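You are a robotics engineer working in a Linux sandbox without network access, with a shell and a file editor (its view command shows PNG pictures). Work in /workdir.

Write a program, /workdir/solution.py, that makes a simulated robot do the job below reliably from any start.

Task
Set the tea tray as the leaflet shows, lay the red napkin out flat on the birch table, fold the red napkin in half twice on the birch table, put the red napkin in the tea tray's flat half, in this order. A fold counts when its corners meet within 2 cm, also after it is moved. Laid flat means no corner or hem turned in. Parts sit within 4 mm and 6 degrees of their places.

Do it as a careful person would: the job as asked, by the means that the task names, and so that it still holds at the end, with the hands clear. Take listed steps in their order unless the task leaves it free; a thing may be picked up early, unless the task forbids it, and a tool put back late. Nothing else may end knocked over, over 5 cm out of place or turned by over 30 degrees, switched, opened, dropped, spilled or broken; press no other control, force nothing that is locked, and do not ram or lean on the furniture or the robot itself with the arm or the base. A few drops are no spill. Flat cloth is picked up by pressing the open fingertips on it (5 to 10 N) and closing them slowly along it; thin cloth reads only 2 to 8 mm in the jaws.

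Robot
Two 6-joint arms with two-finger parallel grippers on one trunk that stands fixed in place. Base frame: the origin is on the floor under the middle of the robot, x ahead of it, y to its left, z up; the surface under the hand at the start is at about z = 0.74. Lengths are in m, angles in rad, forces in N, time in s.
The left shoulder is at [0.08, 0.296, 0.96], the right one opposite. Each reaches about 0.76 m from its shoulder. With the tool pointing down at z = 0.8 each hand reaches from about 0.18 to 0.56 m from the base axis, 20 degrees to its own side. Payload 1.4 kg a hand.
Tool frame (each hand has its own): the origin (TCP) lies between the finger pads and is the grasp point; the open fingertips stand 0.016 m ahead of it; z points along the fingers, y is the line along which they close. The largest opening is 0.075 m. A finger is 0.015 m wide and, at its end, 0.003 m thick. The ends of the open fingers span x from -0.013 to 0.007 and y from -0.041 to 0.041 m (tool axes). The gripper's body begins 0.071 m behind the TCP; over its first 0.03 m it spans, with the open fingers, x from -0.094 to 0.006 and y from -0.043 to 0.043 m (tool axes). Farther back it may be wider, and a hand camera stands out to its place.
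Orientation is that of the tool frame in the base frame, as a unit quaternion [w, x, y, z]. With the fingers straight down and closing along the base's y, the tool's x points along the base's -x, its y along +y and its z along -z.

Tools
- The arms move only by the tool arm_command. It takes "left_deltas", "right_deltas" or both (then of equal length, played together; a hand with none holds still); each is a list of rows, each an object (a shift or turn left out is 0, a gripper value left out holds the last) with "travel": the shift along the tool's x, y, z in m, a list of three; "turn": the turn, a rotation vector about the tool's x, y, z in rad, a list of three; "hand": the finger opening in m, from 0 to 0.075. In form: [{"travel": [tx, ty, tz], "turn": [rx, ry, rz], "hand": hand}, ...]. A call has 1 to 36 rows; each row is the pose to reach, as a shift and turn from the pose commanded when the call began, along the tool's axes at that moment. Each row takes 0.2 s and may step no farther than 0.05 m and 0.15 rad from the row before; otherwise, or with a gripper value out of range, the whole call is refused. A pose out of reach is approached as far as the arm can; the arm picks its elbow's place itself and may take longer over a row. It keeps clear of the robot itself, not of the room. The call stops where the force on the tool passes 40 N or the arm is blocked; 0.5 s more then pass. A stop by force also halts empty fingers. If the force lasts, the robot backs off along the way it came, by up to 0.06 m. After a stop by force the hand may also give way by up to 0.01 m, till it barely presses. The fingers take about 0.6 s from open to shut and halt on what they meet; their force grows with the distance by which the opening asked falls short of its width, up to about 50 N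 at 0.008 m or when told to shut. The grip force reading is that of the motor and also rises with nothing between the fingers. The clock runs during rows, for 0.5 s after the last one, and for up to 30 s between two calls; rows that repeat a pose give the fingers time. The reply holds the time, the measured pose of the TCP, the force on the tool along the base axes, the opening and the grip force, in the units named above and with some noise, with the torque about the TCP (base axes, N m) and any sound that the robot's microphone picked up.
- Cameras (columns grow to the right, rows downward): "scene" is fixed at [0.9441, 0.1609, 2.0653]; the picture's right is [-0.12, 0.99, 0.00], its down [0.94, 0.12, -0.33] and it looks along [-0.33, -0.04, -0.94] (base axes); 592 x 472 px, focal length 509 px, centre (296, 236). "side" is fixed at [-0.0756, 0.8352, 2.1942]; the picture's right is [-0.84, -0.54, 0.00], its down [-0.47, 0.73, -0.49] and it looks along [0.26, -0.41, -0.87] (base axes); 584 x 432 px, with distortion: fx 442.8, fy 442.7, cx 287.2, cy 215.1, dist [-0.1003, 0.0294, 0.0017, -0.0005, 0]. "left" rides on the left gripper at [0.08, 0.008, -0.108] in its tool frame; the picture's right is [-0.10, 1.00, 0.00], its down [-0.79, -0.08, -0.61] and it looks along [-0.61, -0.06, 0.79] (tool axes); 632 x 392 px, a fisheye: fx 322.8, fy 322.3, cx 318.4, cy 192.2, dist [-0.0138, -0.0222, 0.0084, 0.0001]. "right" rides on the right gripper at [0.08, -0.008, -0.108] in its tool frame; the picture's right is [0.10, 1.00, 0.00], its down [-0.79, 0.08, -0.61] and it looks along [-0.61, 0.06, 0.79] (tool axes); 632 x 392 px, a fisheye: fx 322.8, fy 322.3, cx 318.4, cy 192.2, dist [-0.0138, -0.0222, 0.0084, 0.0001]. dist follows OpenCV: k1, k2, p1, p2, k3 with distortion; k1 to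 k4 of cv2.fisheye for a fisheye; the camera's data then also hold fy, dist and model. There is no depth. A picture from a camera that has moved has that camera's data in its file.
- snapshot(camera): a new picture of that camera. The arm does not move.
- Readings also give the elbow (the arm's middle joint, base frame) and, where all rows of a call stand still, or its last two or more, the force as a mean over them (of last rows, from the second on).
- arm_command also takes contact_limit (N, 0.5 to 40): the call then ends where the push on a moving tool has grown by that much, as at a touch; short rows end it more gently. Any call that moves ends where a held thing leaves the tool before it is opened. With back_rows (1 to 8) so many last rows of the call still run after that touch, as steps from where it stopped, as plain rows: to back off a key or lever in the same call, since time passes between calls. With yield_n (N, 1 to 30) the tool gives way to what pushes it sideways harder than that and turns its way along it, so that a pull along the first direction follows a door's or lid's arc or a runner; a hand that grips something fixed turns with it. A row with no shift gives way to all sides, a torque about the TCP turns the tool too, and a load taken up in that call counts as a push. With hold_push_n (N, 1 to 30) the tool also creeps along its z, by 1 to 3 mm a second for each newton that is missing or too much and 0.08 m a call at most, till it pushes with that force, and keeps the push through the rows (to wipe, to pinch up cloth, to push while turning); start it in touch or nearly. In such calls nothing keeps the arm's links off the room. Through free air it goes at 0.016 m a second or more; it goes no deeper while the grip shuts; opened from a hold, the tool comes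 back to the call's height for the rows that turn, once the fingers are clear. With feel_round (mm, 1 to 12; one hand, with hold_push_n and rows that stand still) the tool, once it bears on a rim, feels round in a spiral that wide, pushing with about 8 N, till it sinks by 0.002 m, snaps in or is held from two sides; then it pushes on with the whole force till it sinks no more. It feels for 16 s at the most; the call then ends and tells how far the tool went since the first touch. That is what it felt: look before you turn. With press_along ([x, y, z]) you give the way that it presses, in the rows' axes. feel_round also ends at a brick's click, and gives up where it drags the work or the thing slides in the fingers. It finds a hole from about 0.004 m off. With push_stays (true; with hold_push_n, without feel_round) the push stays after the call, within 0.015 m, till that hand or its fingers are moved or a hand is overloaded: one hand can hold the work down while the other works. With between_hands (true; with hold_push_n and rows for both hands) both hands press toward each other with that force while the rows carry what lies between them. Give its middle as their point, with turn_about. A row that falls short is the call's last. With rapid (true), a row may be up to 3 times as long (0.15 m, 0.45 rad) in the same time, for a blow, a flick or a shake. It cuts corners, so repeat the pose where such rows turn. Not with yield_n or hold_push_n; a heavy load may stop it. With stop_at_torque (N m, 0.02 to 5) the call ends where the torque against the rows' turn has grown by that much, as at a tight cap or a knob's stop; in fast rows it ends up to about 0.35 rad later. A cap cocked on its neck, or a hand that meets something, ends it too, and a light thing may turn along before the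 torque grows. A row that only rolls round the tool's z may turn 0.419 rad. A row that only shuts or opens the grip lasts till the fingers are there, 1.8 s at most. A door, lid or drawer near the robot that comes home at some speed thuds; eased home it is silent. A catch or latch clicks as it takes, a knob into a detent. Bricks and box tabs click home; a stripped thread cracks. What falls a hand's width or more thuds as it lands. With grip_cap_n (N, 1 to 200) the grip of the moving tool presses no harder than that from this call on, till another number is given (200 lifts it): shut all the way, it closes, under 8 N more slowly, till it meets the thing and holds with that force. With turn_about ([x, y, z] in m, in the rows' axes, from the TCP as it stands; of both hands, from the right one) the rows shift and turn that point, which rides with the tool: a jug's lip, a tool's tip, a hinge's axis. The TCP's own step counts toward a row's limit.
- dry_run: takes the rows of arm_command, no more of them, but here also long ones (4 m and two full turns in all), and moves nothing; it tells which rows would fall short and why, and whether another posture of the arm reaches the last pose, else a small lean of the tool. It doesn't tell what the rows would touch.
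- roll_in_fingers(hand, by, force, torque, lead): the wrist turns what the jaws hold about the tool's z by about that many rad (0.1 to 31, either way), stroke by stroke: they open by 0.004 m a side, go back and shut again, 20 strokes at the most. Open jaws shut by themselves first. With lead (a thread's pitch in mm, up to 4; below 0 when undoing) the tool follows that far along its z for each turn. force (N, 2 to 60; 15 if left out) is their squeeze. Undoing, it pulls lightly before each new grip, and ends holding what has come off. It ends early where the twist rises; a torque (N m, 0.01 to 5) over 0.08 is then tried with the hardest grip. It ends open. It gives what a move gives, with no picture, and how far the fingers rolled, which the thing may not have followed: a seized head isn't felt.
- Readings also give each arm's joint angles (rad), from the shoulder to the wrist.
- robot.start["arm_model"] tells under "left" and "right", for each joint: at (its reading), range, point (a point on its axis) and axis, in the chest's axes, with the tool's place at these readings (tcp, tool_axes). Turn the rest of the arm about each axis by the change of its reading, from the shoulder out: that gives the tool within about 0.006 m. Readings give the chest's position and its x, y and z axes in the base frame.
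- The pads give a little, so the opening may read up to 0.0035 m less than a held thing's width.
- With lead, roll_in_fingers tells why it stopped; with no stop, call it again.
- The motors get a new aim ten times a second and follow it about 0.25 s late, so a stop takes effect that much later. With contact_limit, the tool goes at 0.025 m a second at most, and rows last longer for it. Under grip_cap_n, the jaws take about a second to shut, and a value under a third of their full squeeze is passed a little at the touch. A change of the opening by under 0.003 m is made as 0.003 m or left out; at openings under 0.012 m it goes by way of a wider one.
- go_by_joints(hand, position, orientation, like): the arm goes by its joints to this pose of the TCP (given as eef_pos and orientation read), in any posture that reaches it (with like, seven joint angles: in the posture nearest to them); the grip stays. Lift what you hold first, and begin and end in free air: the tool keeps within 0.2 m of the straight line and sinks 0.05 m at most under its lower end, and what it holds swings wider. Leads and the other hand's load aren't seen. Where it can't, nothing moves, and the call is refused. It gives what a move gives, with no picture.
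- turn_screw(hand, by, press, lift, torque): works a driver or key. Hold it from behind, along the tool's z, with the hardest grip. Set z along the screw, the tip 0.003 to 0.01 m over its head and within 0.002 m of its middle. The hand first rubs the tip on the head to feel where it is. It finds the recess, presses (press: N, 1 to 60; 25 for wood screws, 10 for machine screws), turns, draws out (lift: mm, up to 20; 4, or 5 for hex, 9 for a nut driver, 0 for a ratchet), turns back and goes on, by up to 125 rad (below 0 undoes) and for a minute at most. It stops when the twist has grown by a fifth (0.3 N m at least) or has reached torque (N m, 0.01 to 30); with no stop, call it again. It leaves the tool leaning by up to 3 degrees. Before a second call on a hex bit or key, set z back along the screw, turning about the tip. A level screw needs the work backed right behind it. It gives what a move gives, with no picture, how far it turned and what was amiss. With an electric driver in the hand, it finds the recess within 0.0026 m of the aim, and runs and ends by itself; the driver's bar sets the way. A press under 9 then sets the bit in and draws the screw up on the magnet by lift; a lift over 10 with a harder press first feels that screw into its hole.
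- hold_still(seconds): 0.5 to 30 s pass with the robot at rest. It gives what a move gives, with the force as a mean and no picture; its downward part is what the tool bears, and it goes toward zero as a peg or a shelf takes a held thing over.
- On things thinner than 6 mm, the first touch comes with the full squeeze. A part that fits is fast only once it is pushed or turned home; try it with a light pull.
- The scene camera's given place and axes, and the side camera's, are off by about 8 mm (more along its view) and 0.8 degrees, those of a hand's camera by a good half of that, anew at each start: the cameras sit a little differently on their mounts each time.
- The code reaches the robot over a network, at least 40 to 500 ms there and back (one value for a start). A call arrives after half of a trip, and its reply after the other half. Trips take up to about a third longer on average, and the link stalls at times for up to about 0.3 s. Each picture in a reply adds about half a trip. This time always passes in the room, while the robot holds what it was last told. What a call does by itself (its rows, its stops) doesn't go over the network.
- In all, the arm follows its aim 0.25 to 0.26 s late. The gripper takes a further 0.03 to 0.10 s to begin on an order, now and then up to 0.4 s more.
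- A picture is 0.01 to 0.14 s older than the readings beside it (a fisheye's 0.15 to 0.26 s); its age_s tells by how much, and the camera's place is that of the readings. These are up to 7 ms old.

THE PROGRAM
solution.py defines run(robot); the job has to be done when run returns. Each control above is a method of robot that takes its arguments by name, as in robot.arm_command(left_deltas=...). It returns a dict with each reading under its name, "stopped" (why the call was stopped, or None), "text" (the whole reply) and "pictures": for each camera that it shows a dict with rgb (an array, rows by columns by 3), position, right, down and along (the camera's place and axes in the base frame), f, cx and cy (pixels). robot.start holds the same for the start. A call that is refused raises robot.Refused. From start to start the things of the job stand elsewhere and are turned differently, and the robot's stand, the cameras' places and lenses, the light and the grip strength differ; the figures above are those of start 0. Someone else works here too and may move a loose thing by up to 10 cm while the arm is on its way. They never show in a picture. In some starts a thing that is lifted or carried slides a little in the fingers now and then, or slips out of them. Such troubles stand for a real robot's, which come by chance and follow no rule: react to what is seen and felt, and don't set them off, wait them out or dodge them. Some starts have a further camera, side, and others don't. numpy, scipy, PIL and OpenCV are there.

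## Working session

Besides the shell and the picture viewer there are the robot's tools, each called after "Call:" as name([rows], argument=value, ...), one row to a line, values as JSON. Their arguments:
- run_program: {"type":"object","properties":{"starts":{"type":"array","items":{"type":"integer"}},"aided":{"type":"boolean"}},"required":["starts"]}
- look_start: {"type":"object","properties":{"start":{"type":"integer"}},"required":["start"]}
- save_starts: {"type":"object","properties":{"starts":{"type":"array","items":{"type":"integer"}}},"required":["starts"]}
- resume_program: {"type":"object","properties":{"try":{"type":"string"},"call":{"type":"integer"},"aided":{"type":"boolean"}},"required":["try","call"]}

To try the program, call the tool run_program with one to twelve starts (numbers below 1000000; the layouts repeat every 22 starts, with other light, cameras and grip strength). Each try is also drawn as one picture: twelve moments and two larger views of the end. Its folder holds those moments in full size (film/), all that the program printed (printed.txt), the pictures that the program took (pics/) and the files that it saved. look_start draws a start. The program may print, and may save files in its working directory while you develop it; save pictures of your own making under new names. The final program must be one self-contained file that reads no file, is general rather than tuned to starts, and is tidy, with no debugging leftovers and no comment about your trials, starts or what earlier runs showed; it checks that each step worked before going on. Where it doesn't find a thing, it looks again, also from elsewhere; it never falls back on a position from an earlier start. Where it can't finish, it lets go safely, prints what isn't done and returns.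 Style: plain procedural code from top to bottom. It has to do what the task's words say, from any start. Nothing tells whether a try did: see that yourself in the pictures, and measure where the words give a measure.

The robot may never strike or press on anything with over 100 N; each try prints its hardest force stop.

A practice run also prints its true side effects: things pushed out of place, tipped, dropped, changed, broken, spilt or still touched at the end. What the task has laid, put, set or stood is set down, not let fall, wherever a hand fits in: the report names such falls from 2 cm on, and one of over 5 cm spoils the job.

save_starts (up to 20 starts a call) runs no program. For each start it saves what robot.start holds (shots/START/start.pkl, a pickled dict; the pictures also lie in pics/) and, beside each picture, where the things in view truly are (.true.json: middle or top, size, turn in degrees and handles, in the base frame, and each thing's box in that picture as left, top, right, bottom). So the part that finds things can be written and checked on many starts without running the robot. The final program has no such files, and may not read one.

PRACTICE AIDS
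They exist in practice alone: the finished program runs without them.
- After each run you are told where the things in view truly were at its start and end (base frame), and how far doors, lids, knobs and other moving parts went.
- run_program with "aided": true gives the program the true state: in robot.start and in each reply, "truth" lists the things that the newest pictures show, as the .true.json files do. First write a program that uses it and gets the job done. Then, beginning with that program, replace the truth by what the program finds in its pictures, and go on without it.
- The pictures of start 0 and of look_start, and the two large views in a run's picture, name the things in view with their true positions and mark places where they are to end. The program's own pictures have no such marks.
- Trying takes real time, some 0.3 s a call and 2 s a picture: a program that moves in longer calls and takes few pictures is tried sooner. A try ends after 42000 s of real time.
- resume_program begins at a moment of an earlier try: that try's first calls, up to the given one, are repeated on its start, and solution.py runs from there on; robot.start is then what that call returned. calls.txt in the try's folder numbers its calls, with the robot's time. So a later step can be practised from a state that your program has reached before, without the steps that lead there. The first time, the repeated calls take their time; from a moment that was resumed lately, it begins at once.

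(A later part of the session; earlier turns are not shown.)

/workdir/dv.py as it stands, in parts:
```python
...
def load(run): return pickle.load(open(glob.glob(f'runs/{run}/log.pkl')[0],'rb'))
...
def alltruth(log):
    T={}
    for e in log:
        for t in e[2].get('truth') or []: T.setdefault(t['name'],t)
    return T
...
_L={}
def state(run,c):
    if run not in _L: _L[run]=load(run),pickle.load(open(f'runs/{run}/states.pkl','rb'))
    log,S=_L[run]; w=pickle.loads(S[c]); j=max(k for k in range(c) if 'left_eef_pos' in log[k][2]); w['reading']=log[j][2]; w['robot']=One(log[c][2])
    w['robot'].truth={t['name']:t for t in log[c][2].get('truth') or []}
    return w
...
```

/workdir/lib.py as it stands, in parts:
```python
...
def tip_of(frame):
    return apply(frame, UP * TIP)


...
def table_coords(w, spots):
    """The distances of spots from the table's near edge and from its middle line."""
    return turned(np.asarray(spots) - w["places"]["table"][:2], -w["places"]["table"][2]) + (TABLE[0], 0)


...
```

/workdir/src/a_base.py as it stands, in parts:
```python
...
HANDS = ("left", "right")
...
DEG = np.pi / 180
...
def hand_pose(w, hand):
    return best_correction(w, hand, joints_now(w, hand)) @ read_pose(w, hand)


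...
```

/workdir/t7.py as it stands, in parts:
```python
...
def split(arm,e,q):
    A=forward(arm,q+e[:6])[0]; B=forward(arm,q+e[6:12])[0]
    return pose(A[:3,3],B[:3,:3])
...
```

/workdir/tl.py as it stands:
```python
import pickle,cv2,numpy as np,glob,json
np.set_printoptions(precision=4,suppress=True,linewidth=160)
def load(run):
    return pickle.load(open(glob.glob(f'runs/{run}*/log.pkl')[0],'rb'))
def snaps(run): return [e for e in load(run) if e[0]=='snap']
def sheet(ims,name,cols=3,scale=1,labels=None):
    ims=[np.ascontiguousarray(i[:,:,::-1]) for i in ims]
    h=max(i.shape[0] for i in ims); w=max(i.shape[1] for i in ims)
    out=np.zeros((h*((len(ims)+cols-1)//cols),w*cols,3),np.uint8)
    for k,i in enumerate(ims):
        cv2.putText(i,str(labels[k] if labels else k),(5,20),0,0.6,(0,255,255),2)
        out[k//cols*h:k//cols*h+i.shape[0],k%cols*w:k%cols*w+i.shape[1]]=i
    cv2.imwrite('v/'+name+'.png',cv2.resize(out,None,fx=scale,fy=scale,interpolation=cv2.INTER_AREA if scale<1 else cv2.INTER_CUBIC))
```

```bash
cd /workdir && cat src/a_base.py && cat cl.py t55.py t65.py t71.py t74.py t75.py t76.py | head -150
```

```text
"""Set the tea tray, lay the napkin flat, fold it twice and put it in the tray.

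Poses are 4 x 4 matrices in the base frame; lengths are in metres and angles in radians.
The dict `w` holds all that the program knows about the robot and the room.
"""
import cv2
import numpy as np
from scipy.optimize import least_squares
from scipy.spatial.distance import cdist
from scipy.spatial.transform import Rotation

HANDS = ("left", "right")
JOINTS = [0, 1, 3, 4, 5, 6]            # the readings list a seventh joint, which is rigid
TABLE_Z = 0.74
OPEN = 0.075
TIP = 0.016                            # the fingertips stand this far ahead of the TCP
UP = np.array([0.0, 0.0, 1.0])
DEG = np.pi / 180


# ---------------------------------------------------------------- geometry

def unit(v):
    v = np.asarray(v, float)
    return v / np.maximum(np.linalg.norm(v, axis=-1, keepdims=True), 1e-12)


def rot(v):
    """Rotation matrix of a rotation vector."""
    x, y, z = v
    angle = np.sqrt(x * x + y * y + z * z) + 1e-12
    k = np.array([[0, -z, y], [z, 0, -x], [-y, x, 0]]) / angle
    return np.eye(3) + np.sin(angle) * k + (1 - np.cos(angle)) * k @ k


def rotvec(matrix):
    return Rotation.from_matrix(matrix).as_rotvec()


def pose(position=(0, 0, 0), turn=np.eye(3)):
    matrix = np.eye(4)
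    matrix[:3, :3], matrix[:3, 3] = turn, position
    return matrix


def small_motion(x):
    return pose(x[:3], rot(x[3:6]))


def on_table(place):
    """Pose of a thing that lies on the table at (x, y, yaw)."""
    return pose((place[0], place[1], TABLE_Z), rot((0, 0, place[2])))


def inverse(matrix):
    return pose(-matrix[:3, :3].T @ matrix[:3, 3], matrix[:3, :3].T)


def apply(matrix, points):
    return np.asarray(points, float) @ matrix[:3, :3].T + matrix[:3, 3]


def shifted(matrix, by):
    return pose(matrix[:3, 3] + by, matrix[:3, :3])


def tool(azimuth, lean):
    """Tool axes: level fingers that point down, leaned by `lean` toward `azimuth`."""
    return rot((0, 0, azimuth)) @ rot((0, -lean, 0)) @ np.diag([-1.0, 1.0, -1.0])


def between(a, b, share):
    turn = rot(share * rotvec(b[:3, :3] @ a[:3, :3].T))
    return pose(a[:3, 3] + share * (b[:3, 3] - a[:3, 3]), turn @ a[:3, :3])


def apart(a, b):
    """Distance and angle between two poses."""
    return np.linalg.norm(a[:3, 3] - b[:3, 3]), np.linalg.norm(rotvec(a[:3, :3] @ b[:3, :3].T))


# ---------------------------------------------------------------- the arms' kinematics

def forward(arm, q):
    """Tool pose and the joints' places for joint angles q."""
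    turn, shift, places = np.eye(3), np.zeros(3), []
    for point, axis, angle in zip(arm["points"], arm["axes"], q - arm["at"]):
        places.append(turn @ point + shift)
        step = rot(turn @ axis * angle)
        turn, shift = step @ turn, step @ (shift - places[-1]) + places[-1]
    return pose(shift, turn) @ arm["tool"], np.array(places)


def make_arm(start, hand):
    """Link lengths and joint directions, from the model that the robot gives of itself."""
    model, chest = start["arm_model"][hand], np.array(start["chest position"])
    arm = {"points": np.array(model["point"])[JOINTS] + chest, "axes": unit(np.array(model["axis"])[JOINTS]),
           "at": np.array(model["at"])[JOINTS], "range": np.array(model["range"])[JOINTS],
           "tool": pose(model["tcp"] + chest, Rotation.from_matrix(np.transpose(model["tool_axes"])).as_matrix())}
    square = np.array([0, 0, np.pi / 2, 0, np.pi / 2, 0])
    tip, places = forward(arm, square)
    axes = [rotvec(forward(arm, square + step)[0][:3, :3] @ tip[:3, :3].T) for step in np.eye(6)]
    wrist = np.array([places[4, 0], places[0, 1], places[5, 2]])
    fore = places[3] - places[2]
    arm.update(base=places[0], shoulder=places[1] - places[0], upper=places[2, 2] - places[1, 2],
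               fore=np.hypot(fore[0], fore[2]), crank=np.arctan2(fore[2], fore[0]), link=wrist[0] - places[3, 0],
               wrist=apply(inverse(tip), wrist), signs=np.sign([axes[0][2], axes[4][2], axes[5][0]]))
    return arm


def solve_joints(arm, target):
    """Joint angles for a tool pose, or for each of many. Out of reach, the elbow's bend comes out below zero."""
    wrist = np.moveaxis(target[..., :3, :3] @ arm["wrist"] + target[..., :3, 3] - arm["base"], -1, 0)
    swing = np.arctan2(wrist[1], wrist[0])
    x, y, z = np.moveaxis(target[..., :3, 1:3], (-2, -1), (0, 1))
    x, y = np.cos(swing) * x + np.sin(swing) * y, np.cos(swing) * y - np.sin(swing) * x
    pitch, yaw = np.arctan2(-z[1], x[1]), np.arcsin(np.clip(y[1], -1, 1))
    roll = np.arctan2(np.sin(pitch) * x[0] + np.cos(pitch) * z[0],
                      np.cos(yaw) * y[0] - np.sin(yaw) * (np.cos(pitch) * x[0] - np.sin(pitch) * z[0]))
    out = np.hypot(wrist[0], wrist[1]) - arm["shoulder"][0] - arm["link"] * np.cos(pitch)
    high = wrist[2] - arm["shoulder"][2] + arm["link"] * np.sin(pitch)
    cosine = (out ** 2 + high ** 2 - arm["upper"] ** 2 - arm["fore"] ** 2) / (2 * arm["upper"] * arm["fore"])
    bend = np.arccos(np.clip(cosine, -1, 1))
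    lift = np.arctan2(out, high) - np.arctan2(arm["fore"] * np.sin(bend), arm["upper"] + arm["fore"] * np.cos(bend))
    elbow = bend + arm["crank"]
    return np.stack([arm["signs"][0] * swing, lift, elbow - np.maximum(cosine - 1, 0), pitch - lift - elbow + np.pi / 2,
                     np.pi / 2 + arm["signs"][1] * yaw, arm["signs"][2] * roll], -1)


# Per arm: joint offsets (6), sag of the three lifting joints (3), the base's seat (6), the camera's seat (6).
ARM_SIGMA = np.r_[[0.05] * 6, [0.04] * 3, [0.006] * 3, [0.012] * 3, 0.0035, 0.0035, 0.006, [0.006] * 3]


def base_seat(arm, errors):
    return pose(arm["base"]) @ small_motion(errors[9:15]) @ pose(-arm["base"])


def correction(arm, errors, q):
    """The motion that takes the tool from where it is read to where it is."""
    read, places = forward(arm, q)
    levers = np.linalg.norm(apply(read, (-0.04, 0, -0.15))[:2] - places[1:4, :2], axis=1) - (0.3, 0.3, 0.06)
    offsets = errors[:6] + np.r_[0, errors[6:9] * levers * 3, 0, 0]
    return base_seat(arm, errors) @ forward(arm, q + offsets)[0] @ inverse(read)


def best_correction(w, hand, q):
    """The same, with what the hand's last picture added."""
    return w["local"][hand] @ correction(w["arms"][hand], w["errors"][hand], q)


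def as_read(w, hand, target):
    """The pose that the arm will read when its tool truly is at `target`."""
    read = target
    for _ in range(3):
        read = inverse(best_correction(w, hand, solve_joints(w["arms"][hand], read))) @ target
    return read


def joint_room(w, hand, target):
    """How far the arm is from being stretched out and its joints from their ends (below 0: out of reach)."""
    arm, errors = w["arms"][hand], w["errors"][hand]
    q = solve_joints(arm, inverse(base_seat(arm, errors)) @ target)
    bend = q[..., 2] - arm["crank"] - max(errors[2], 0)
    ends = np.minimum(q - errors[:6] - arm["range"][:, 0], arm["range"][:, 1] - q + errors[:6]).min(-1)
    return np.minimum(ends, 0.98 - np.cos(np.maximum(bend, 0)) + np.minimum(bend, 0))


def joints_now(w, hand):
    return np.array(w["reading"][hand + "_joint angles"])[JOINTS]


def read_pose(w, hand):
    s, x, y, z = w["reading"][hand + "_orientation"]
    return pose(w["reading"][hand + "_eef_pos"], Rotation.from_quat([x, y, z, s]).as_matrix())


def hand_pose(w, hand):
    return best_correction(w, hand, joints_now(w, hand)) @ read_pose(w, hand)


def opening(w, hand):
    return w["reading"][hand + "_width"]


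# ---------------------------------------------------------------- moving

def play(w, paths, grips=None, **options):
    """Run rows of tool poses, one list per hand; `grips` holds an opening, or one per row. True if all ran."""
    count = max(len(path) for path in paths.values())
    for first in range(0, count, 36):
        rows = {}
        for hand, path in paths.items():
            rows[hand + "_deltas"] = []
            origin = inverse(w["commanded"][hand])
            for index in range(first, min(first + 36, count)):
                w["commanded"][hand] = as_read(w, hand, path[min(index, len(path) - 1)])
                step = origin @ w["commanded"][hand]
                row = {"travel": step[:3, 3].tolist(), "turn": rotvec(step[:3, :3]).tolist()}
                if grips and hand in grips:
                    row["hand"] = float(np.clip(np.broadcast_to(grips[hand], count)[index], 0, OPEN))
                rows[hand + "_deltas"].append(row)
        w["reading"] = w["robot"].arm_command(**rows, **options)
        cut_short = bool(w["reading"]["stopped"]) or "out of reach" in w["reading"]["text"]
        if cut_short or "hold_push_n" in options:
            for hand in paths:
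                w["commanded"][hand] = read_pose(w, hand)
        if cut_short:
            return False
    return True


def aim(w, hand):
    """Where the tool has been told to be."""
    commanded = w["commanded"][hand]
    return best_correction(w, hand, solve_joints(w["arms"][hand], commanded)) @ commanded


def rows_along(routes, speed):
    """Rows that lead each hand through its list of poses, in step, with a soft start and end."""
    legs = [max(max(apart(a, b)[0] / speed, apart(a, b)[1] / min(0.6, 5 * speed)) for a, b in pairs) + 1e-6
            for pairs in zip(*[zip(route, route[1:]) for route in routes.values()])]
    marks = np.r_[0, np.cumsum(legs)]
    count = int(np.ceil(marks[-1] / 0.2))
    pace = np.r_[0.5, np.ones(count - 1), 0.5] if count > 1 else np.ones(1)
    steps = np.interp(np.cumsum(pace) / pace.sum() * marks[-1], marks, np.arange(len(marks)))
    legs = np.minimum(steps.astype(int), len(legs) - 1)
    return {hand: [between(route[leg], route[leg + 1], step - leg) for step, leg in zip(steps, legs)]
            for hand, route in routes.items()}


def move_hands(w, routes, speed=0.2, grips=None, rest=0, **options):
    """Move one or both hands through their lists of poses."""
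    paths = rows_along({hand: [aim(w, hand)] + list(route) for hand, route in routes.items()}, speed)
    return play(w, {hand: path + path[-1:] * rest for hand, path in paths.items()}, grips, **options)


def move(w, hand, *route, speed=0.2, grip=None, rest=0, **options):
    return move_hands(w, {hand: route}, speed, None if grip is None else {hand: grip}, rest, **options)


def come_to_rest(w):
    """Wait till the soft joints have stopped creeping."""
    for _ in range(5):
        before = [read_pose(w, hand) for hand in HANDS]
        w["reading"] = w["robot"].hold_still(seconds=0.5)
        if max(apart(a, read_pose(w, hand))[0] for a, hand in zip(before, HANDS)) < 0.0003:
            break


def sink_to(w, hand, target, **options):
    """Go down to a pose and rest there. Friction leaves the joints off their aim, by the same amount after each
    such descent, so from here on the reading is taken for the aim."""
    done = move(w, hand, target, speed=0.04, **options)
    come_to_rest(w)
    w["commanded"][hand] = read_pose(w, hand)
    print("    sunk", np.round((hand_pose(w, hand)[:3, 3] - target[:3, 3]) * 1000, 1))  #DBG
    return done


def come_down(w, hand, target, grip=None):
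    """Reach a pose in free air from above, with every joint coming from the same side as the last time."""
    aside = 0.008 * unit(np.cross(UP, target[:3, 3] - w["arms"][hand]["base"]))
    move(w, hand, shifted(target, 0.012 * UP + aside), shifted(target, 0.012 * UP), speed=0.06, grip=grip)
    return sink_to(w, hand, target)


def set_grip(w, hand, width, rows=2, **options):
    return play(w, {hand: [aim(w, hand)] * rows}, {hand: width}, **options)


def make_world(robot):
    w = {"robot": robot, "reading": robot.start, "arms": {hand: make_arm(robot.start, hand) for hand in HANDS},
         "errors": {hand: np.zeros(len(ARM_SIGMA)) for hand in HANDS},
         "local": {hand: np.eye(4) for hand in HANDS}, "parts": {}, "set": [], "held": {}, "steps done": 0,
         "fixed": [name for name in robot.start["pictures"] if name not in HANDS]}
    w["errors"].update({name: np.zeros(6) for name in w["fixed"]})
    w["commanded"] = {hand: read_pose(w, hand) for hand in HANDS}
    w["mounts"] = {hand: inverse(read_pose(w, hand)) @ stated_pose(robot.start["pictures"][hand]) for hand in HANDS}
    return w

# condensed cloth log: cl.py RUN [starts]
import sys,glob,re
for d in sorted(glob.glob(f'runs/{sys.argv[1]}_start*')):
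    if len(sys.argv)>2 and d.split('start')[-1] not in sys.argv[2].split(','): continue
    out=[]; op=''
    for l in open(d+'/dbg.txt'):
        if l.startswith('SHOT') and ' open ' in l: op=l.split()[6]
        if l.startswith('FLAT'): out.append((re.findall(r"'(\w+)'",l) or ['-'])[0][:3]+op[-3:].replace('1.0','*'))
        elif l.startswith(('RESULT','FAILED','PARTS FAILED','Trace')): out.append(l.strip())
        elif l.startswith(('FOLD','TRAY')): out.append('\n     '+re.sub(r'\.(?=[ \]])','',' '.join(l.split())))
        elif l.startswith(('  fold','  to tray')): out.append(re.sub(r"['{} ]",'',l.strip()))
    print(d[5:],' '.join(out))
# t55.py RUN_startK,.. tags : hand picture or top view (true corners) at SHOTs
from dv import *
import sys,dv
ims=[];L=[]
def top(w,v,T,left,res=.0013):
    tb=w['places']['table']; xs=tb[0]+np.arange(0.02,-.45,-res); ys=tb[1]+np.arange(left,left-.47,-res)
    im=np.clip(top_view(v,v['rgb'],xs,ys,.004),0,255).astype(np.uint8).copy()
    P=lambda p:(int((ys[0]-p[1])/res),int((xs[0]-p[0])/res))
    if 'red napkin' in T:
        c=apply(on_table(tb)@inverse(on_table(np.r_[T['birch table']['top'][:2],0])),T['red napkin']['own_corners'])
        for i,p in enumerate(c):
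            cv2.circle(im,P(p),2,(0,255,255),-1); cv2.putText(im,str(i),np.add(P(p),[(-12,-4),(4,-4),(4,12),(-12,12)][i]).tolist(),0,.45,(0,255,255),1)
    return im
for d in sum([sorted(glob.glob(f'runs/{r}*')) for r in sys.argv[1].split(',')],[]):
    run=d[5:]; log=load(run)
    for l in open(d+'/dbg.txt'):
        if l.startswith('SHOT') and l.split()[2] in sys.argv[2].split(','):
            c=int(l.split()[1]); w=state(run,c); tag=l.split()[2]
            while c<len(log) and log[c][0]=='snapshot':
                v=view_at(w,log,c); c+=1
                if v['name'] in HANDS: im=cv2.resize(np.uint8(255*(v['rgb'][:,120:512]/255)**.75),(362,362),interpolation=cv2.INTER_AREA)
                else: im=top(w,v,v['truth'],.37 if tag=='tray' else -.03)
                ims.append(im); L.append(f'{run[:3]} {run[9:]} {tag}')
                if v['name'] not in HANDS: break
    dv._L.clear()
sheet(ims,'a',int(sys.argv[3]) if len(sys.argv)>3 else 4,float(sys.argv[4]) if len(sys.argv)>4 else 1,L)
# t65.py RUN_startK[:n],.. tag : the hand pictures (hang, laid) before the n-th SHOT tag, and the top view
from dv import *
import sys,dv
exec(open('t55.py').read().split('for d in')[0].split('ims=[];L=[]')[1])
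ims=[];L=[]
for spec in sys.argv[1].split(','):
    run,n=(spec.split(':')+['0'])[:2]; log=load(run)
    shots=[(int(l.split()[1]),l.split()[2]) for l in open(f'runs/{run}/dbg.txt') if l.startswith('SHOT')]
    k=[i for i,s in enumerate(shots) if s[1]==sys.argv[2]][int(n)]
    for c,tag in shots[k-int(sys.argv[3]):k+1]:
        w=state(run,c)
        while c<len(log) and log[c][0]=='snapshot':
            v=view_at(w,log,c); c+=1
            if v['name'] in HANDS: im=cv2.resize(np.uint8(255*(v['rgb'][:,120:512]/255)**.75),(362,362),interpolation=cv2.INTER_AREA)
            else: im=top(w,v,v['truth'],-.03)
            ims.append(im); L.append(f'{run[9:]} {tag} {v["name"]}')
            if v['name'] not in HANDS: break
    dv._L.clear()
sheet(ims,'a',int(sys.argv[4]),float(sys.argv[5]),L)
# t71.py RUN_startK:first:last,.. cols scale : top views at the FLAT steps
from dv import *
import sys,dv,re
exec(open('t55.py').read().split('for d in')[0].split('ims=[];L=[]')[1])
ims=[];L=[]
for spec in sys.argv[1].split(','):
    run,a,b=spec.split(':'); log=load(run); lines=open(f'runs/{run}/dbg.txt').read().split('\n')
    S=[int(l.split()[1]) for l in lines if l.startswith('SHOT') and l.split()[2]=='flat']; F=[l for l in lines if l.startswith('FLAT')]
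    for n in range(int(a),min(int(b),len(S))):
        c=S[n]; w=state(run,c); v=view_at(w,log,c); ims.append(top(w,v,v['truth'],-.02)); L.append(f"{run[9:]} {n} {(re.findall(chr(39)+'(.+?)'+chr(39),F[n]) or ['-'])[0]}")
    dv._L.clear()
sheet(ims,'a',int(sys.argv[2]),float(sys.argv[3]),L)
# t74.py RUN : true corners about their mean (along trail, to the right, z) at the shots of fold 2 and transport
from dv import *
import sys,dv
for d in sorted(glob.glob(f'runs/{sys.argv[1]}_start*')):
    run=d[5:]; log=load(run); shots=[(int(l.split()[1]),l.split()[2]) for l in open(d+'/dbg.txt') if l.startswith('SHOT')]
    ks=[i for i,s in enumerate(shots) if s[1]=='fold2']
    if not ks: continue
    def C(c):
        while True:
            T={t['name']:t for t in log[c][2].get('truth') or []}
            if 'red napkin' in T: return np.array(T['red napkin']['own_corners'])
            c+=1
    k=ks[-1]; w=state(run,shots[k][0]); t=w['trail']; r=turned(t,np.pi/2); print(run,'trail',round(bearing(t)/DEG))
    for c,tag in [s for s in shots[k-2:k+1]]+[s for s in shots if s[1]=='tray'][-1:]:
        c=C(c); 
        if tag=='tray': t=toward(w['places']['tray'][2]+np.pi); r=turned(t,np.pi/2)
        e=c-c.mean(0); z=e[:,2] if tag=='hang' else c[:,2]-.74
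        print(f'   {tag:6}',' '.join(f'{i}:({e[i,:2]@t*1000:3.0f},{e[i,:2]@r*1000:3.0f},{z[i]*1000:3.0f})' for i in range(4)))
    dv._L.clear()
# t75.py RUN,.. : fold-2 grasp statistics
import sys,glob,re
N=lambda s:[int(float(x)) for x in re.findall(r'-?\d+\.?\d*',s)]
for r in sys.argv[1].split(','):
  for d in sorted(glob.glob(f'runs/{r}_start*')):
    out=''
    for l in open(d+'/dbg.txt'):
        if l.startswith('  press'): pr=re.sub(r"[{}'()\[\],]|array",' ',l[8:]); pr=' '.join(pr.split()[1:5])
        if l.startswith('  fold'): fo=re.sub(r"['{} ]",'',l.strip())[4:]
        if l.startswith('SHOT') and l.split()[2] in('ridge','took') and 'sides' in l:
            s=sorted(N(l.split('sides')[1].split('diag')[0]))[2:]; w=N(l.split(' w ')[1]); top=l.split()[8]
            out+=f' [{pr}] L{w[0]} top{top} {s}' if 'ridge' in l else f' -> {s} R{w[1]}'
        if l.startswith('FOLD2') and out: print(d[5:8],d[14:],fo.ljust(55),out,' gap',max(map(int,re.findall(r':(\d+)',l)))); out=''
# t76.py RUN,.. : every dip: lengths before/after, path, stops
import sys,glob,re
for r in sys.argv[1].split(','):
  for d in sorted(glob.glob(f'runs/{r}_start*')):
    L=open(d+'/dbg.txt').read().split('\n'); idx=[i for i,l in enumerate(L) if l.startswith('FLAT')]
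    for a,b in zip(idx,idx[1:]):
        if "['dip']" in L[b]:
            sl=[l for l in L[a:b] if l.startswith('  slide')]; st=[l[5:90] for l in L[a:b] if l.startswith('  !!')]
            sa,sb=(L[i-2].split(' open ')[1].split(' diag')[0]+' z'+L[i-2].split(' z ')[1].split(' w')[0] for i in (a,b))
            print(d[14:],re.findall(r"'(\w+)'",L[a])[0][:3],re.sub(r"[ ']",'',sl[0].split("} {")[1])[3:-2].replace('0.','.'),sa.replace(', ',',').replace('sides ','').replace('top ','t'),'=>',sb.replace(', ',',').replace('sides ','').replace('top ','t'),st or '')
```

```bash
cd /workdir && python3 cl.py 113 | cut -c1-220 && python3 t76.py 113 | cut -c1-200
```

```text
113_start247 -.38 spr.54 com0.6 lay.78 com.76 lay.71 dip.82 pus.86 dip.99 dra.99 fold2.4l:[(-84,30),(-132,39)],r:[(-264,0),(30,35)] 
     FOLD1 10:311 20:317 21:8 30:6 31:309 32:316 [156 315 152 317] 4 0.507 fold0.64l:[(-58,40),(-90,49)],r:[(-238,30),(90,22)] 
     FOLD2 10:10 20:4 21:8 30:3 31:9 32:1 [159 156 151 159] 5 0.253 totray0.22l:[(-137,10),(-118,31)] 
     TRAY 10:10 20:3 21:8 30:3 31:10 32:2 [165 174 144 141] 12 0.251
113_start249 Traceback (most recent call last):
113_start251 -.36 spr.73 com.82 lay.79 dip.91 pus.86 dip* dra* fold2.27l:[(-88,10),(-150,36)],r:[(-268,20),(-5,31)] 
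     FOLD1 10:309 20:312 21:8 30:2 31:309 32:312 [144 315 157 312] 8 0.493 fold0.39l:[(-60,40),(-90,48)],r:[(-240,30),(90,36)] 
     FOLD2 10:21 20:11 21:12 30:13 31:11 32:2 [150 147 153 160] 5 0.241 totray0.36l:[(40,10),(45,33)] 
     TRAY 10:17 20:13 21:8 30:11 31:9 32:2 [165 154 139 169] 9 0.252
113_start253 -.37 spr.62 com.61 lay.77 dip0.9 pus.85 dip.99 dra* fold2.04l:[(-88,40),(-135,45)],r:[(-268,20),(27,38)] 
     FOLD1 10:309 20:315 21:9 30:3 31:308 32:314 [150 314 156 319] 31 0.484 Traceback (most recent call last):
113_start257 -.34 spr.68 com.83 lay.79 com* dra* fold1.8l:[(-85,10),(-132,39)],r:[(-265,20),(-5,31)] 
     FOLD1 10:311 20:316 21:8 30:6 31:308 32:313 [150 315 154 310] 7 0.494 fold0.76l:[(-58,40),(-73,42)],r:[(-238,40),(90,41)] 
     FOLD2 10:16 20:7 21:10 30:7 31:10 32:1 [149 148 150 157] 7 0.237 totray0.29l:[(37,10),(46,42)] 
     TRAY 10:9 20:7 21:6 30:5 31:9 32:3 [169 168 139 138] 11 0.243
113_start259 -0.3 spr.61 com.86 dra.87 lay.86 dip.99 fold2.33l:[(-78,10),(-150,36)],r:[(-258,20),(12,35)] 
     FOLD1 10:310 20:313 21:5 30:1 31:310 32:314 [152 311 155 315] 2 0.5 fold0.42l:[(-60,40),(-90,48)],r:[(-240,30),(90,36)] 
     FOLD2 10:6 20:5 21:4 30:7 31:6 32:3 [154 148 149 160] 4 0.242 totray0.29l:[(39,10),(43,42)] 
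     TRAY 10:5 20:5 21:4 30:5 31:5 32:1 [166 156 146 163] 5 0.256
113_start260 -0.3 spr.35 com.57 dra0.7 lay.83 dip.98 fold1.78l:[(-84,20),(-158,54)],r:[(-264,20),(12,38)] 
     FOLD1 10:309 20:316 21:12 30:15 31:303 32:310 [151 312 155 315] 5 0.5 fold0.3l:[(-60,40),(-73,42)],r:[(-60,30),(-90,36)] 
     FOLD2 10:15 20:8 21:12 30:15 31:14 32:6 [157 151 154 158] 5 0.249 totray0.33l:[(-141,10),(-120,30)] 
     TRAY 10:14 20:9 21:15 30:9 31:19 32:5 [171 176 132 130] 14 0.235
113_start261 -.35 spr.43 com.61 dra.69 dra0.7 lay.83 dip.86 pus.87 dip.86 pus.89 dip.67 dra.93 dra.93 lay.82 dip0.8 pus.82 dip.82 pus.83 dip.64 dra.82 lay.64 dip.81 pus.82 dip.88 Traceback (most recent call last):
113_start262 -.35 spr0.6 com.84 dra.84 mis.83 com.85 pus.83 dip* fold2.36l:[(-85,20),(-135,40)],r:[(-265,20),(27,38)] 
     FOLD1 10:304 20:309 21:5 30:3 31:307 32:311 [152 312 155 317] 6 0.504 fold0.46l:[(-43,40),(-90,49)],r:[(-43,30),(-90,22)] 
     FOLD2 10:10 20:6 21:14 30:5 31:8 32:6 [157 152 161 167] 8 0.262 totray0.31l:[(-139,10),(-122,30)] 
     TRAY 10:8 20:2 21:7 30:3 31:9 32:4 [166 164 145 141] 7 0.246
113_start263 -.36 spr.71 com.92 lay.78 dip.88 pus.87 dip.75 dra.99 dra.96 pus.85 dip.65 dra.99 dra.99 fold2.75l:[(-82,0),(-132,34)],r:[(-262,10),(48,34)] 
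     FOLD1 10:306 20:314 21:8 30:5 31:303 32:312 [155 313 152 315] 4 0.502 fold0.72l:[(-57,40),(-90,49)],r:[(-237,30),(90,22)] 
     FOLD2 10:120 20:114 21:93 30:57 31:111 32:68 [156 136 152 206] 41 0.231 Traceback (most recent call last):
113_start264 -.35 spr.61 com.81 lay.78 dip.91 pus.85 dip.81 dra* dra.95 pus.84 dip.98 dra.94 lay0.8 dip.82 pus.69 dip.99 dra* dra.99 fold2.25l:[(-81,10),(-150,36)],r:[(-261,20),(-5,31)] 
     FOLD1 10:308 20:315 21:10 30:3 31:310 32:317 [145 314 157 313] 8 0.493 fold0.58l:[(-61,40),(-90,48)],r:[(-241,30),(90,41)] 
     FOLD2 10:33 20:40 21:18 30:22 31:26 32:24 [129 183 168 126] 16 0.224 Traceback (most recent call last):
113_start277 -.37 spr.67 com.87 lay.85 dip.86 pus.72 dip.99 dra* fold2.2l:[(-90,20),(-117,44)],r:[(-270,20),(27,38)] 
     FOLD1 10:308 20:314 21:10 30:4 31:306 32:312 [150 312 154 315] 13 0.496 fold0.44l:[(-43,40),(-73,47)],r:[(-43,30),(-90,36)] 
     FOLD2 10:12 20:10 21:12 30:8 31:13 32:4 [158 146 143 156] 5 0.234 totray0.33l:[(-142,10),(-119,16)] 
     TRAY 10:16 20:13 21:11 30:19 31:15 32:5 [176 179 148 112] 17 0.227
247 lay [.16,-.3],[.12,-.3],[.27,-.28] 0.71 t25 [312,179,308,131] z[1,5,1,1] => 0.82 t23 [312,254,304,232] z[1,5,1,1] 
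247 pus [.19,-.27],[.08,-.27],[.27,-.28] 0.86 t22 [311,254,314,232] z[1,5,1,1] => 0.99 t8 [311,307,308,311] z[1,5,-7,-14] 
251 lay [.2,-.29],[.12,-.29],[.27,-.28] 0.79 t25 [306,239,305,202] z[1,6,1,1] => 0.91 t28 [311,308,299,235] z[1,6,5,1] ["551 822.6 ['right hand out of reach, approached as far as the arm can: row 7 (r
251 pus [.18,-.3],[.08,-.3],[.27,-.28] 0.86 t20 [305,272,284,236] z[1,6,-48,1] => 1.0 t6 [309,309,305,317] z[1,6,1,1] 
253 lay [.2,-.29],[.12,-.29],[.27,-.27] 0.77 t22 [302,250,307,218] z[1,5,1,1] => 0.9 t19 [305,305,305,262] z[1,5,9,1] 
253 pus [.18,-.29],[.08,-.29],[.27,-.27] 0.85 t20 [305,266,305,275] z[1,5,-13,1] => 0.99 t8 [306,304,307,313] z[1,5,-13,-11] 
259 lay [.23,-.3],[.14,-.3],[.29,-.27] 0.86 t19 [309,285,309,254] z[1,2,1,1] => 0.99 t7 [312,309,307,313] z[1,2,1,1] 
260 lay [.22,-.3],[.14,-.3],[.29,-.28] 0.83 t27 [296,270,294,268] z[12,9,8,-1] => 0.98 t10 [304,302,304,315] z[4,9,1,2] 
261 lay [.22,-.29],[.14,-.29],[.29,-.27] 0.83 t21 [209,311,242,311] z[1,1,1,1] => 0.86 t19 [230,310,243,312] z[1,1,1,1] 
261 pus [.2,-.3],[.11,-.3],[.29,-.27] 0.87 t12 [233,316,241,314] z[1,1,3,1] => 0.86 t19 [230,311,260,311] z[1,1,1,1] 
261 pus [.2,-.29],[.07,-.29],[.29,-.27] 0.89 t10 [233,315,241,314] z[1,1,5,1] => 0.67 t18 [236,296,231,300] z[1,-98,-115,1] 
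261 lay [.22,-.29],[.14,-.29],[.29,-.27] 0.82 t20 [314,210,309,216] z[1,4,1,1] => 0.8 t6 [315,198,309,197] z[1,4,1,1] 
261 pus [.21,-.29],[.11,-.29],[.29,-.27] 0.82 t5 [315,199,314,198] z[1,4,1,1] => 0.82 t5 [315,198,310,199] z[1,4,1,1] 
261 pus [.2,-.29],[.07,-.29],[.29,-.27] 0.83 t5 [316,200,315,198] z[1,4,1,1] => 0.64 t33 [298,141,308,167] z[1,4,1,1] 
261 lay [.17,-.29],[.14,-.29],[.28,-.27] 0.64 t20 [316,110,307,95] z[1,4,1,1] => 0.81 t20 [315,229,306,189] z[1,4,1,1] 
261 pus [.2,-.29],[.11,-.29],[.29,-.27] 0.82 t20 [315,231,309,191] z[1,4,1,1] => 0.88 t20 [313,271,305,233] z[1,4,1,1] 
262 pus [.18,-.3],[.12,-.3],[.27,-.28] 0.83 t7 [300,262,312,270] z[1,1,-56,-58] => 1.0 t5 [308,308,307,315] z[1,1,1,1] 
263 lay [.22,-.3],[.14,-.3],[.29,-.27] 0.78 t34 [309,247,275,247] z[1,1,2,1] => 0.88 t19 [311,303,264,275] z[1,1,5,6] 
263 pus [.2,-.29],[.11,-.29],[.29,-.27] 0.87 t13 [310,270,266,267] z[1,1,-47,-15] => 0.75 t7 [309,253,300,250] z[1,1,-77,-93] 
263 pus [.2,-.28],[.07,-.28],[.29,-.27] 0.85 t7 [307,283,303,274] z[1,1,-39,-57] => 0.65 t6 [311,235,299,243] z[1,1,-116,-115] 
264 lay [.21,-.3],[.14,-.3],[.29,-.27] 0.78 t32 [307,205,304,246] z[1,8,1,1] => 0.91 t24 [311,235,301,310] z[1,8,1,2] 
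264 pus [.2,-.29],[.11,-.29],[.29,-.27] 0.85 t18 [307,235,297,257] z[1,8,1,-58] => 0.81 t8 [309,264,299,246] z[1,8,-58,-75] 
264 pus [.2,-.29],[.06,-.29],[.29,-.27] 0.84 t8 [303,276,307,258] z[1,8,-45,-57] => 0.98 t11 [309,312,300,308] z[1,8,1,-1] 
264 lay [.22,-.3],[.14,-.3],[.29,-.27] 0.8 t20 [305,200,311,201] z[1,8,1,1] => 0.82 t8 [312,195,312,198] z[1,8,1,1] 
264 pus [.14,-.28],[.1,-.28],[.25,-.27] 0.69 t8 [309,180,312,178] z[1,8,4,1] => 0.99 t8 [310,312,307,311] z[1,8,1,-12] 
277 lay [.2,-.28],[.12,-.28],[.27,-.27] 0.85 t25 [307,250,295,253] z[2,8,1,1] => 0.86 t18 [309,239,287,264] z[1,8,1,1] 
277 pus [.16,-.29],[.11,-.29],[.28,-.27] 0.72 t8 [306,231,305,236] z[2,8,-93,-94] => 0.99 t8 [307,308,305,313] z[4,8,1,4] 
```

```bash
cd /workdir && python3 t75.py 112,113 | cut -c1-230; cat dv.py
```

```text
112 242 0.51l:[(-62,40),(-73,42)],r:[(-242,30),(90,41)]          [: 2.6 -2.2 -0.2] L20 top75 [284, 293] -> [231, 237] R35  gap 21
112 243 0.72l:[(-62,30),(-90,41)],r:[(-242,40),(90,31)]          [: 2. -1.5 -1.8] L23 top78 [280, 286] -> [208, 236] R30  gap 21
112 244 0.3l:[(-61,40),(-73,42)],r:[(-61,30),(-90,36)]           [: 2.4 -2.8 -0.] L22 top76 [287, 289] -> [225, 230] R36  gap 23
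112 245 0.76l:[(-75,40),(-73,42)],r:[(-255,40),(90,41)]          [: 1.6 -2.1 -0.4] L19 top77 [284, 292] -> [233, 237] R28  gap 17
112 246 0.27l:[(-62,30),(-90,31)],r:[(-242,40),(90,41)]          [: 0.4 -0.4 -2.1] L23 top80 [271, 284] -> [217, 231] R26  gap 53
112 248 0.72l:[(-60,40),(-75,46)],r:[(-240,30),(90,22)]          [: 2.2 -1.6 -3.4] L20 top78 [271, 277] -> [205, 230] R31  gap 19
112 250 0.43l:[(-44,40),(-90,49)],r:[(-44,30),(-90,22)]          [: 1.9 -1.8 -1.2] L22 top77 [286, 291] -> [231, 235] R33  gap 10
112 252 0.57l:[(-45,40),(-73,42)],r:[(-225,30),(90,41)]          [: 1.6 -0.7 0.] L19 top79 [287, 299] -> [250, 262] R27  gap 27
112 254 0.85l:[(-73,40),(-90,41)],r:[(-253,40),(90,31)]          [: 2. -3. -3.] L22 top78 [284, 291] -> [220, 222] R35  gap 13
112 256 0.18l:[(-58,40),(-90,49)],r:[(-238,20),(90,14)]          [: 1.4 -1.3 -4.4] L21 top76 [284, 288] -> [238, 244] R31  gap 11
112 258 0.85l:[(-59,40),(-90,41)],r:[(-239,40),(90,31)]          [: 1.7 -1.5 -1.2] L21 top81 [280, 284] -> [227, 233] R37  gap 13
113 247 0.64l:[(-58,40),(-90,49)],r:[(-238,30),(90,22)]          [: 2.1 -1.7 -1.] L23 top75 [283, 287] -> [235, 237] R29  gap 10
113 251 0.39l:[(-60,40),(-90,48)],r:[(-240,30),(90,36)]          [: 1.9 -0.9 -0.2] L20 top75 [282, 286] -> [231, 234] R29  gap 21
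113 257 0.76l:[(-58,40),(-73,42)],r:[(-238,40),(90,41)]          [: 1.7 -1.6 -0.7] L22 top79 [283, 286] -> [233, 237] R31  gap 16
113 259 0.42l:[(-60,40),(-90,48)],r:[(-240,30),(90,36)]          [: 2.3 -3.9 0.5] L20 top75 [288, 293] -> [236, 239] R31  gap 7
113 260 0.3l:[(-60,40),(-73,42)],r:[(-60,30),(-90,36)]           [: 1.5 -2.3 1.4] L21 top73 [284, 289] -> [231, 236] R35  gap 15
113 262 0.46l:[(-43,40),(-90,49)],r:[(-43,30),(-90,22)]          [: 1.7 -1.9 -1.] L23 top76 [290, 296] -> [236, 240] R32  gap 14
113 263 0.72l:[(-57,40),(-90,49)],r:[(-237,30),(90,22)]          [: 0.9 -1.6 -2.3] L21 top80 [290, 296] -> [247, 258] R18  gap 120
113 264 0.58l:[(-61,40),(-90,48)],r:[(-241,30),(90,41)]          [: 2.7 -1.7 0.2] L18 top70 [304, 312] -> [304, 312] R0  gap 40
113 277 0.44l:[(-43,40),(-73,47)],r:[(-43,30),(-90,36)]          [: 1.5 -1.4 -1.4] L21 top77 [284, 288] -> [229, 233] R28  gap 13
import pickle,cv2,numpy as np,glob,json
from lib import *
from tl import sheet
np.set_printoptions(precision=4,suppress=True,linewidth=170)
def load(run): return pickle.load(open(glob.glob(f'runs/{run}/log.pkl')[0],'rb'))
def world(run,tag):
    return pickle.load(open(f'runs/{run}/w_{tag}.pkl','rb'))
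class One:
    def __init__(s,r): s.r=r; s.log=[]
    def snapshot(s,camera): return s.r
def view_at(w,log,i):
    j=max(k for k in range(i) if 'left_eef_pos' in log[k][2])
    w['reading']=log[j][2]; w['robot']=One(log[i][2])
    v=take(w,log[i][1]['camera']); v['call']=i; v['truth']={t['name']:t for t in log[i][2].get('truth') or []}
    return v
def views(w,log,names=None):
    return [view_at(w,log,i) for i,e in enumerate(log) if e[0]=='snapshot' and (names is None or e[1]['camera'] in names)]
def draw(view,outline,good=None,scale=2,camera=None,im=None,color=None):
    if im is None: im=cv2.resize(np.clip(view['rgb'],0,255).astype(np.uint8),None,fx=scale,fy=scale,interpolation=cv2.INTER_CUBIC)
    px=project(view,outline[:,:3],camera)
    for k,p in enumerate(px):
        if abs(p).max()<3000:
            c=color or ((0,255,0) if good is None or good[k] else (255,0,255))
            cv2.circle(im,tuple(np.round(((p+.5)*scale-.5)*16).astype(int)),16,c,-1,cv2.LINE_AA,4)
    return im
def alltruth(log):
    T={}
    for e in log:
        for t in e[2].get('truth') or []: T.setdefault(t['name'],t)
    return T
import io,contextlib
def quiet(f,*a,**k):
    o=io.StringIO()
    with contextlib.redirect_stdout(o): r=f(*a,**k)
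    return r,o.getvalue()
_L={}
def state(run,c):
    if run not in _L: _L[run]=load(run),pickle.load(open(f'runs/{run}/states.pkl','rb'))
    log,S=_L[run]; w=pickle.loads(S[c]); j=max(k for k in range(c) if 'left_eef_pos' in log[k][2]); w['reading']=log[j][2]; w['robot']=One(log[c][2])
    w['robot'].truth={t['name']:t for t in log[c][2].get('truth') or []}
    return w
def calls(run):
    if run not in _L: _L[run]=load(run),pickle.load(open(f'runs/{run}/states.pkl','rb'))
    return sorted(_L[run][1])
def overlay(w,v,name,frame=None,size=200,scale=2):
    f=w['parts'][name] if frame is None else frame
    o=part_outline(name,f,v['pose'][:3,3]); o=o[~hidden(o[:,:3],v['pose'][:3,3],drums_of({name:f}))]
    vv=dict(v,rgb=255*(v['rgb']/255)**.7); im=draw(vv,o,scale=scale,color=(255,0,255))
    c=project(v,apply(f,UP*height(name)/2))
    return cv2.getRectSubPix(im,(int(size*scale),int(size*scale)),tuple(float(a) for a in c*scale))
```

```bash
cd /workdir && cat > t77.py <<'E'
# t77.py RUN : near corners vs tips at the end of each lay, and in the next picture
from dv import *
import sys,dv
for d in sorted(glob.glob(f'runs/{sys.argv[1]}_start*')):
    run=d[5:]; log=load(run); shots=[(int(l.split()[1]),l.split()[2]) for l in open(d+'/dbg.txt') if l.startswith('SHOT')]
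    def C(c,w):
        while True:
            T={t['name']:t for t in log[c][2].get('truth') or []}
            if 'red napkin' in T: break
            c+=1
        p=np.array(T['red napkin']['own_corners']); tb=alltruth(log)['birch table']['top']
        return np.c_[p[:,0]-tb[0]+.4,p[:,1]-tb[1],p[:,2]-.74],T['red napkin']['lies_open']
    for i,(c,tag) in enumerate(shots[:-1]):
        if tag=='laid' and shots[i+1][1]=='flat':
            w=state(run,c); a,_=C(c,w); b,op=C(shots[i+1][0],w); h,_=C(shots[i-1][0],w)
            tips=[tip_of(hand_pose(w,hd)) for hd in HANDS]; tu=[table_coords(w,t[:2]) for t in tips]
            hw=state(run,shots[i-1][0]); ht=[tip_of(hand_pose(hw,hd)) for hd in HANDS]
            near=np.argsort(-h[:,2])[:2]; near=near[np.argsort(-a[near,1])]
            I=lambda x: ','.join(str(int(round(v*1000))) for v in x)
            print(run[9:],'tips',[I([tu[k][0],tips[k][2]-.74]) for k in (0,1)],'lean',[int(np.arcsin(hand_pose(w,hd)[0,2])/DEG) for hd in HANDS],'hang',[I([table_coords(hw,ht[k][:2])[0]-h[near[k],0],ht[k][2]-.74-h[near[k],2]]) for k in (0,1)],'laid',[I(a[k,[0,2]]) for k in near],'after',[I(b[k,[0,2]]) for k in near],'far',I([b[k,0] for k in range(4) if k not in near]),op)
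    dv._L.clear()
E
python3 t77.py 113 | tr -d "'"; python3 t77.py 112 | tr -d "'"
```

```text
247 tips [43,28, 41,29] lean [0, 0] hang [4,35, 12,0] laid [21,1, 28,14] after [8,1, 23,1] far 277,258 0.78
247 tips [39,30, 42,29] lean [-3, 0] hang [-1,76, -30,46] laid [98,1, 52,3] after [98,1, 54,1] far 225,231 0.71
251 tips [46,28, 41,33] lean [1, 0] hang [-9,34, 9,2] laid [71,1, 29,15] after [72,1, 37,1] far 273,275 0.79
253 tips [44,30, 42,31] lean [0, 1] hang [-17,43, 16,2] laid [54,1, 28,12] after [53,1, 27,1] far 270,276 0.77
257 tips [47,28, 40,30] lean [1, 0] hang [9,39, 9,-1] laid [72,1, 31,12] after [75,1, 22,1] far 223,290 0.79
259 tips [45,27, 41,31] lean [1, 0] hang [-16,33, 16,1] laid [20,1, 24,37] after [12,1, 6,1] far 265,290 0.86
260 tips [41,32, 39,32] lean [0, 0] hang [-2,41, 16,6] laid [14,1, 8,25] after [-5,-1, -2,8] far 261,267 0.83
261 tips [45,30, 41,32] lean [0, 0] hang [0,41, 7,41] laid [26,0, 39,1] after [31,1, 54,1] far 262,272 0.83
261 tips [42,31, 41,28] lean [9, -1] hang [-7,44, -4,37] laid [54,1, 47,1] after [56,1, 50,1] far 272,260 0.82
261 tips [44,27, 40,33] lean [1, 0] hang [5,92, -37,70] laid [122,1, 109,1] after [123,1, 107,1] far 217,217 0.64
263 tips [46,24, 42,34] lean [0, 0] hang [-21,34, 3,13] laid [32,1, 32,15] after [34,1, 6,2] far 279,253 0.78
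264 tips [47,29, 40,33] lean [1, 0] hang [3,31, 2,34] laid [19,1, 62,1] after [5,1, 63,1] far 249,267 0.78
264 tips [45,28, 40,32] lean [1, 0] hang [5,38, -3,36] laid [58,0, 68,1] after [72,1, 65,1] far 273,265 0.8
277 tips [43,27, 40,31] lean [1, 0] hang [-1,20, -14,8] laid [25,5, 43,13] after [18,1, 35,1] far 268,284 0.85
242 tips [46,26, 40,30] lean [1, 0] hang [-5,35, 13,8] laid [61,1, 25,33] after [56,0, 19,1] far 281,273 0.83
243 tips [48,32, 40,32] lean [0, 0] hang [3,79, 14,11] laid [57,0, 22,25] after [59,1, 16,16] far 242,270 0.6
244 tips [44,29, 40,31] lean [1, 0] hang [-4,39, 7,-2] laid [65,0, 20,16] after [73,1, 20,1] far 272,271 0.78
245 tips [44,27, 42,29] lean [1, 0] hang [-14,34, -7,9] laid [72,1, 41,8] after [72,1, 38,1] far 276,281 0.83
246 tips [34,38, 38,38] lean [-5, 0] hang [23,30, -24,107] laid [6,12, 121,1] after [-4,-62, 148,5] far 186,139 0.55
246 tips [38,36, 32,35] lean [-2, -5] hang [22,33, 35,29] laid [7,20, -12,33] after [-1,1, -24,-20] far 252,196 0.7
246 tips [41,38, 38,32] lean [-9, 0] hang [1,45, 11,42] laid [19,6, 35,1] after [12,1, 15,1] far 240,239 0.72
246 tips [47,33, 45,28] lean [1, 1] hang [17,40, 11,36] laid [11,18, 18,1] after [6,3, 15,1] far 271,272 0.86
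248 tips [43,24, 41,32] lean [0, 0] hang [-2,38, 13,6] laid [21,1, 26,13] after [27,1, 26,1] far 264,269 0.77
250 tips [43,24, 39,30] lean [0, 0] hang [3,41, 17,-6] laid [68,1, 30,10] after [72,1, 42,1] far 271,277 0.8
252 tips [47,26, 42,31] lean [1, 1] hang [8,37, -13,17] laid [32,1, 36,7] after [31,1, 18,1] far 279,282 0.86
254 tips [44,25, 41,30] lean [0, 0] hang [-17,38, 4,6] laid [74,1, 42,11] after [71,1, 33,12] far 272,255 0.77
255 tips [46,23, 40,29] lean [1, 0] hang [-15,33, -12,8] laid [34,2, 35,8] after [33,1, 23,11] far 281,253 0.8
255 tips [45,26, 43,29] lean [1, 0] hang [-1,38, 9,5] laid [27,2, 22,22] after [28,1, 14,2] far 276,261 0.78
256 tips [46,29, 39,34] lean [0, 0] hang [6,34, -6,37] laid [64,1, 50,0] after [63,1, 55,1] far 252,269 0.81
258 tips [45,28, 41,32] lean [1, 0] hang [11,39, 7,10] laid [72,1, 47,14] after [69,1, 35,7] far 270,260 0.77
```

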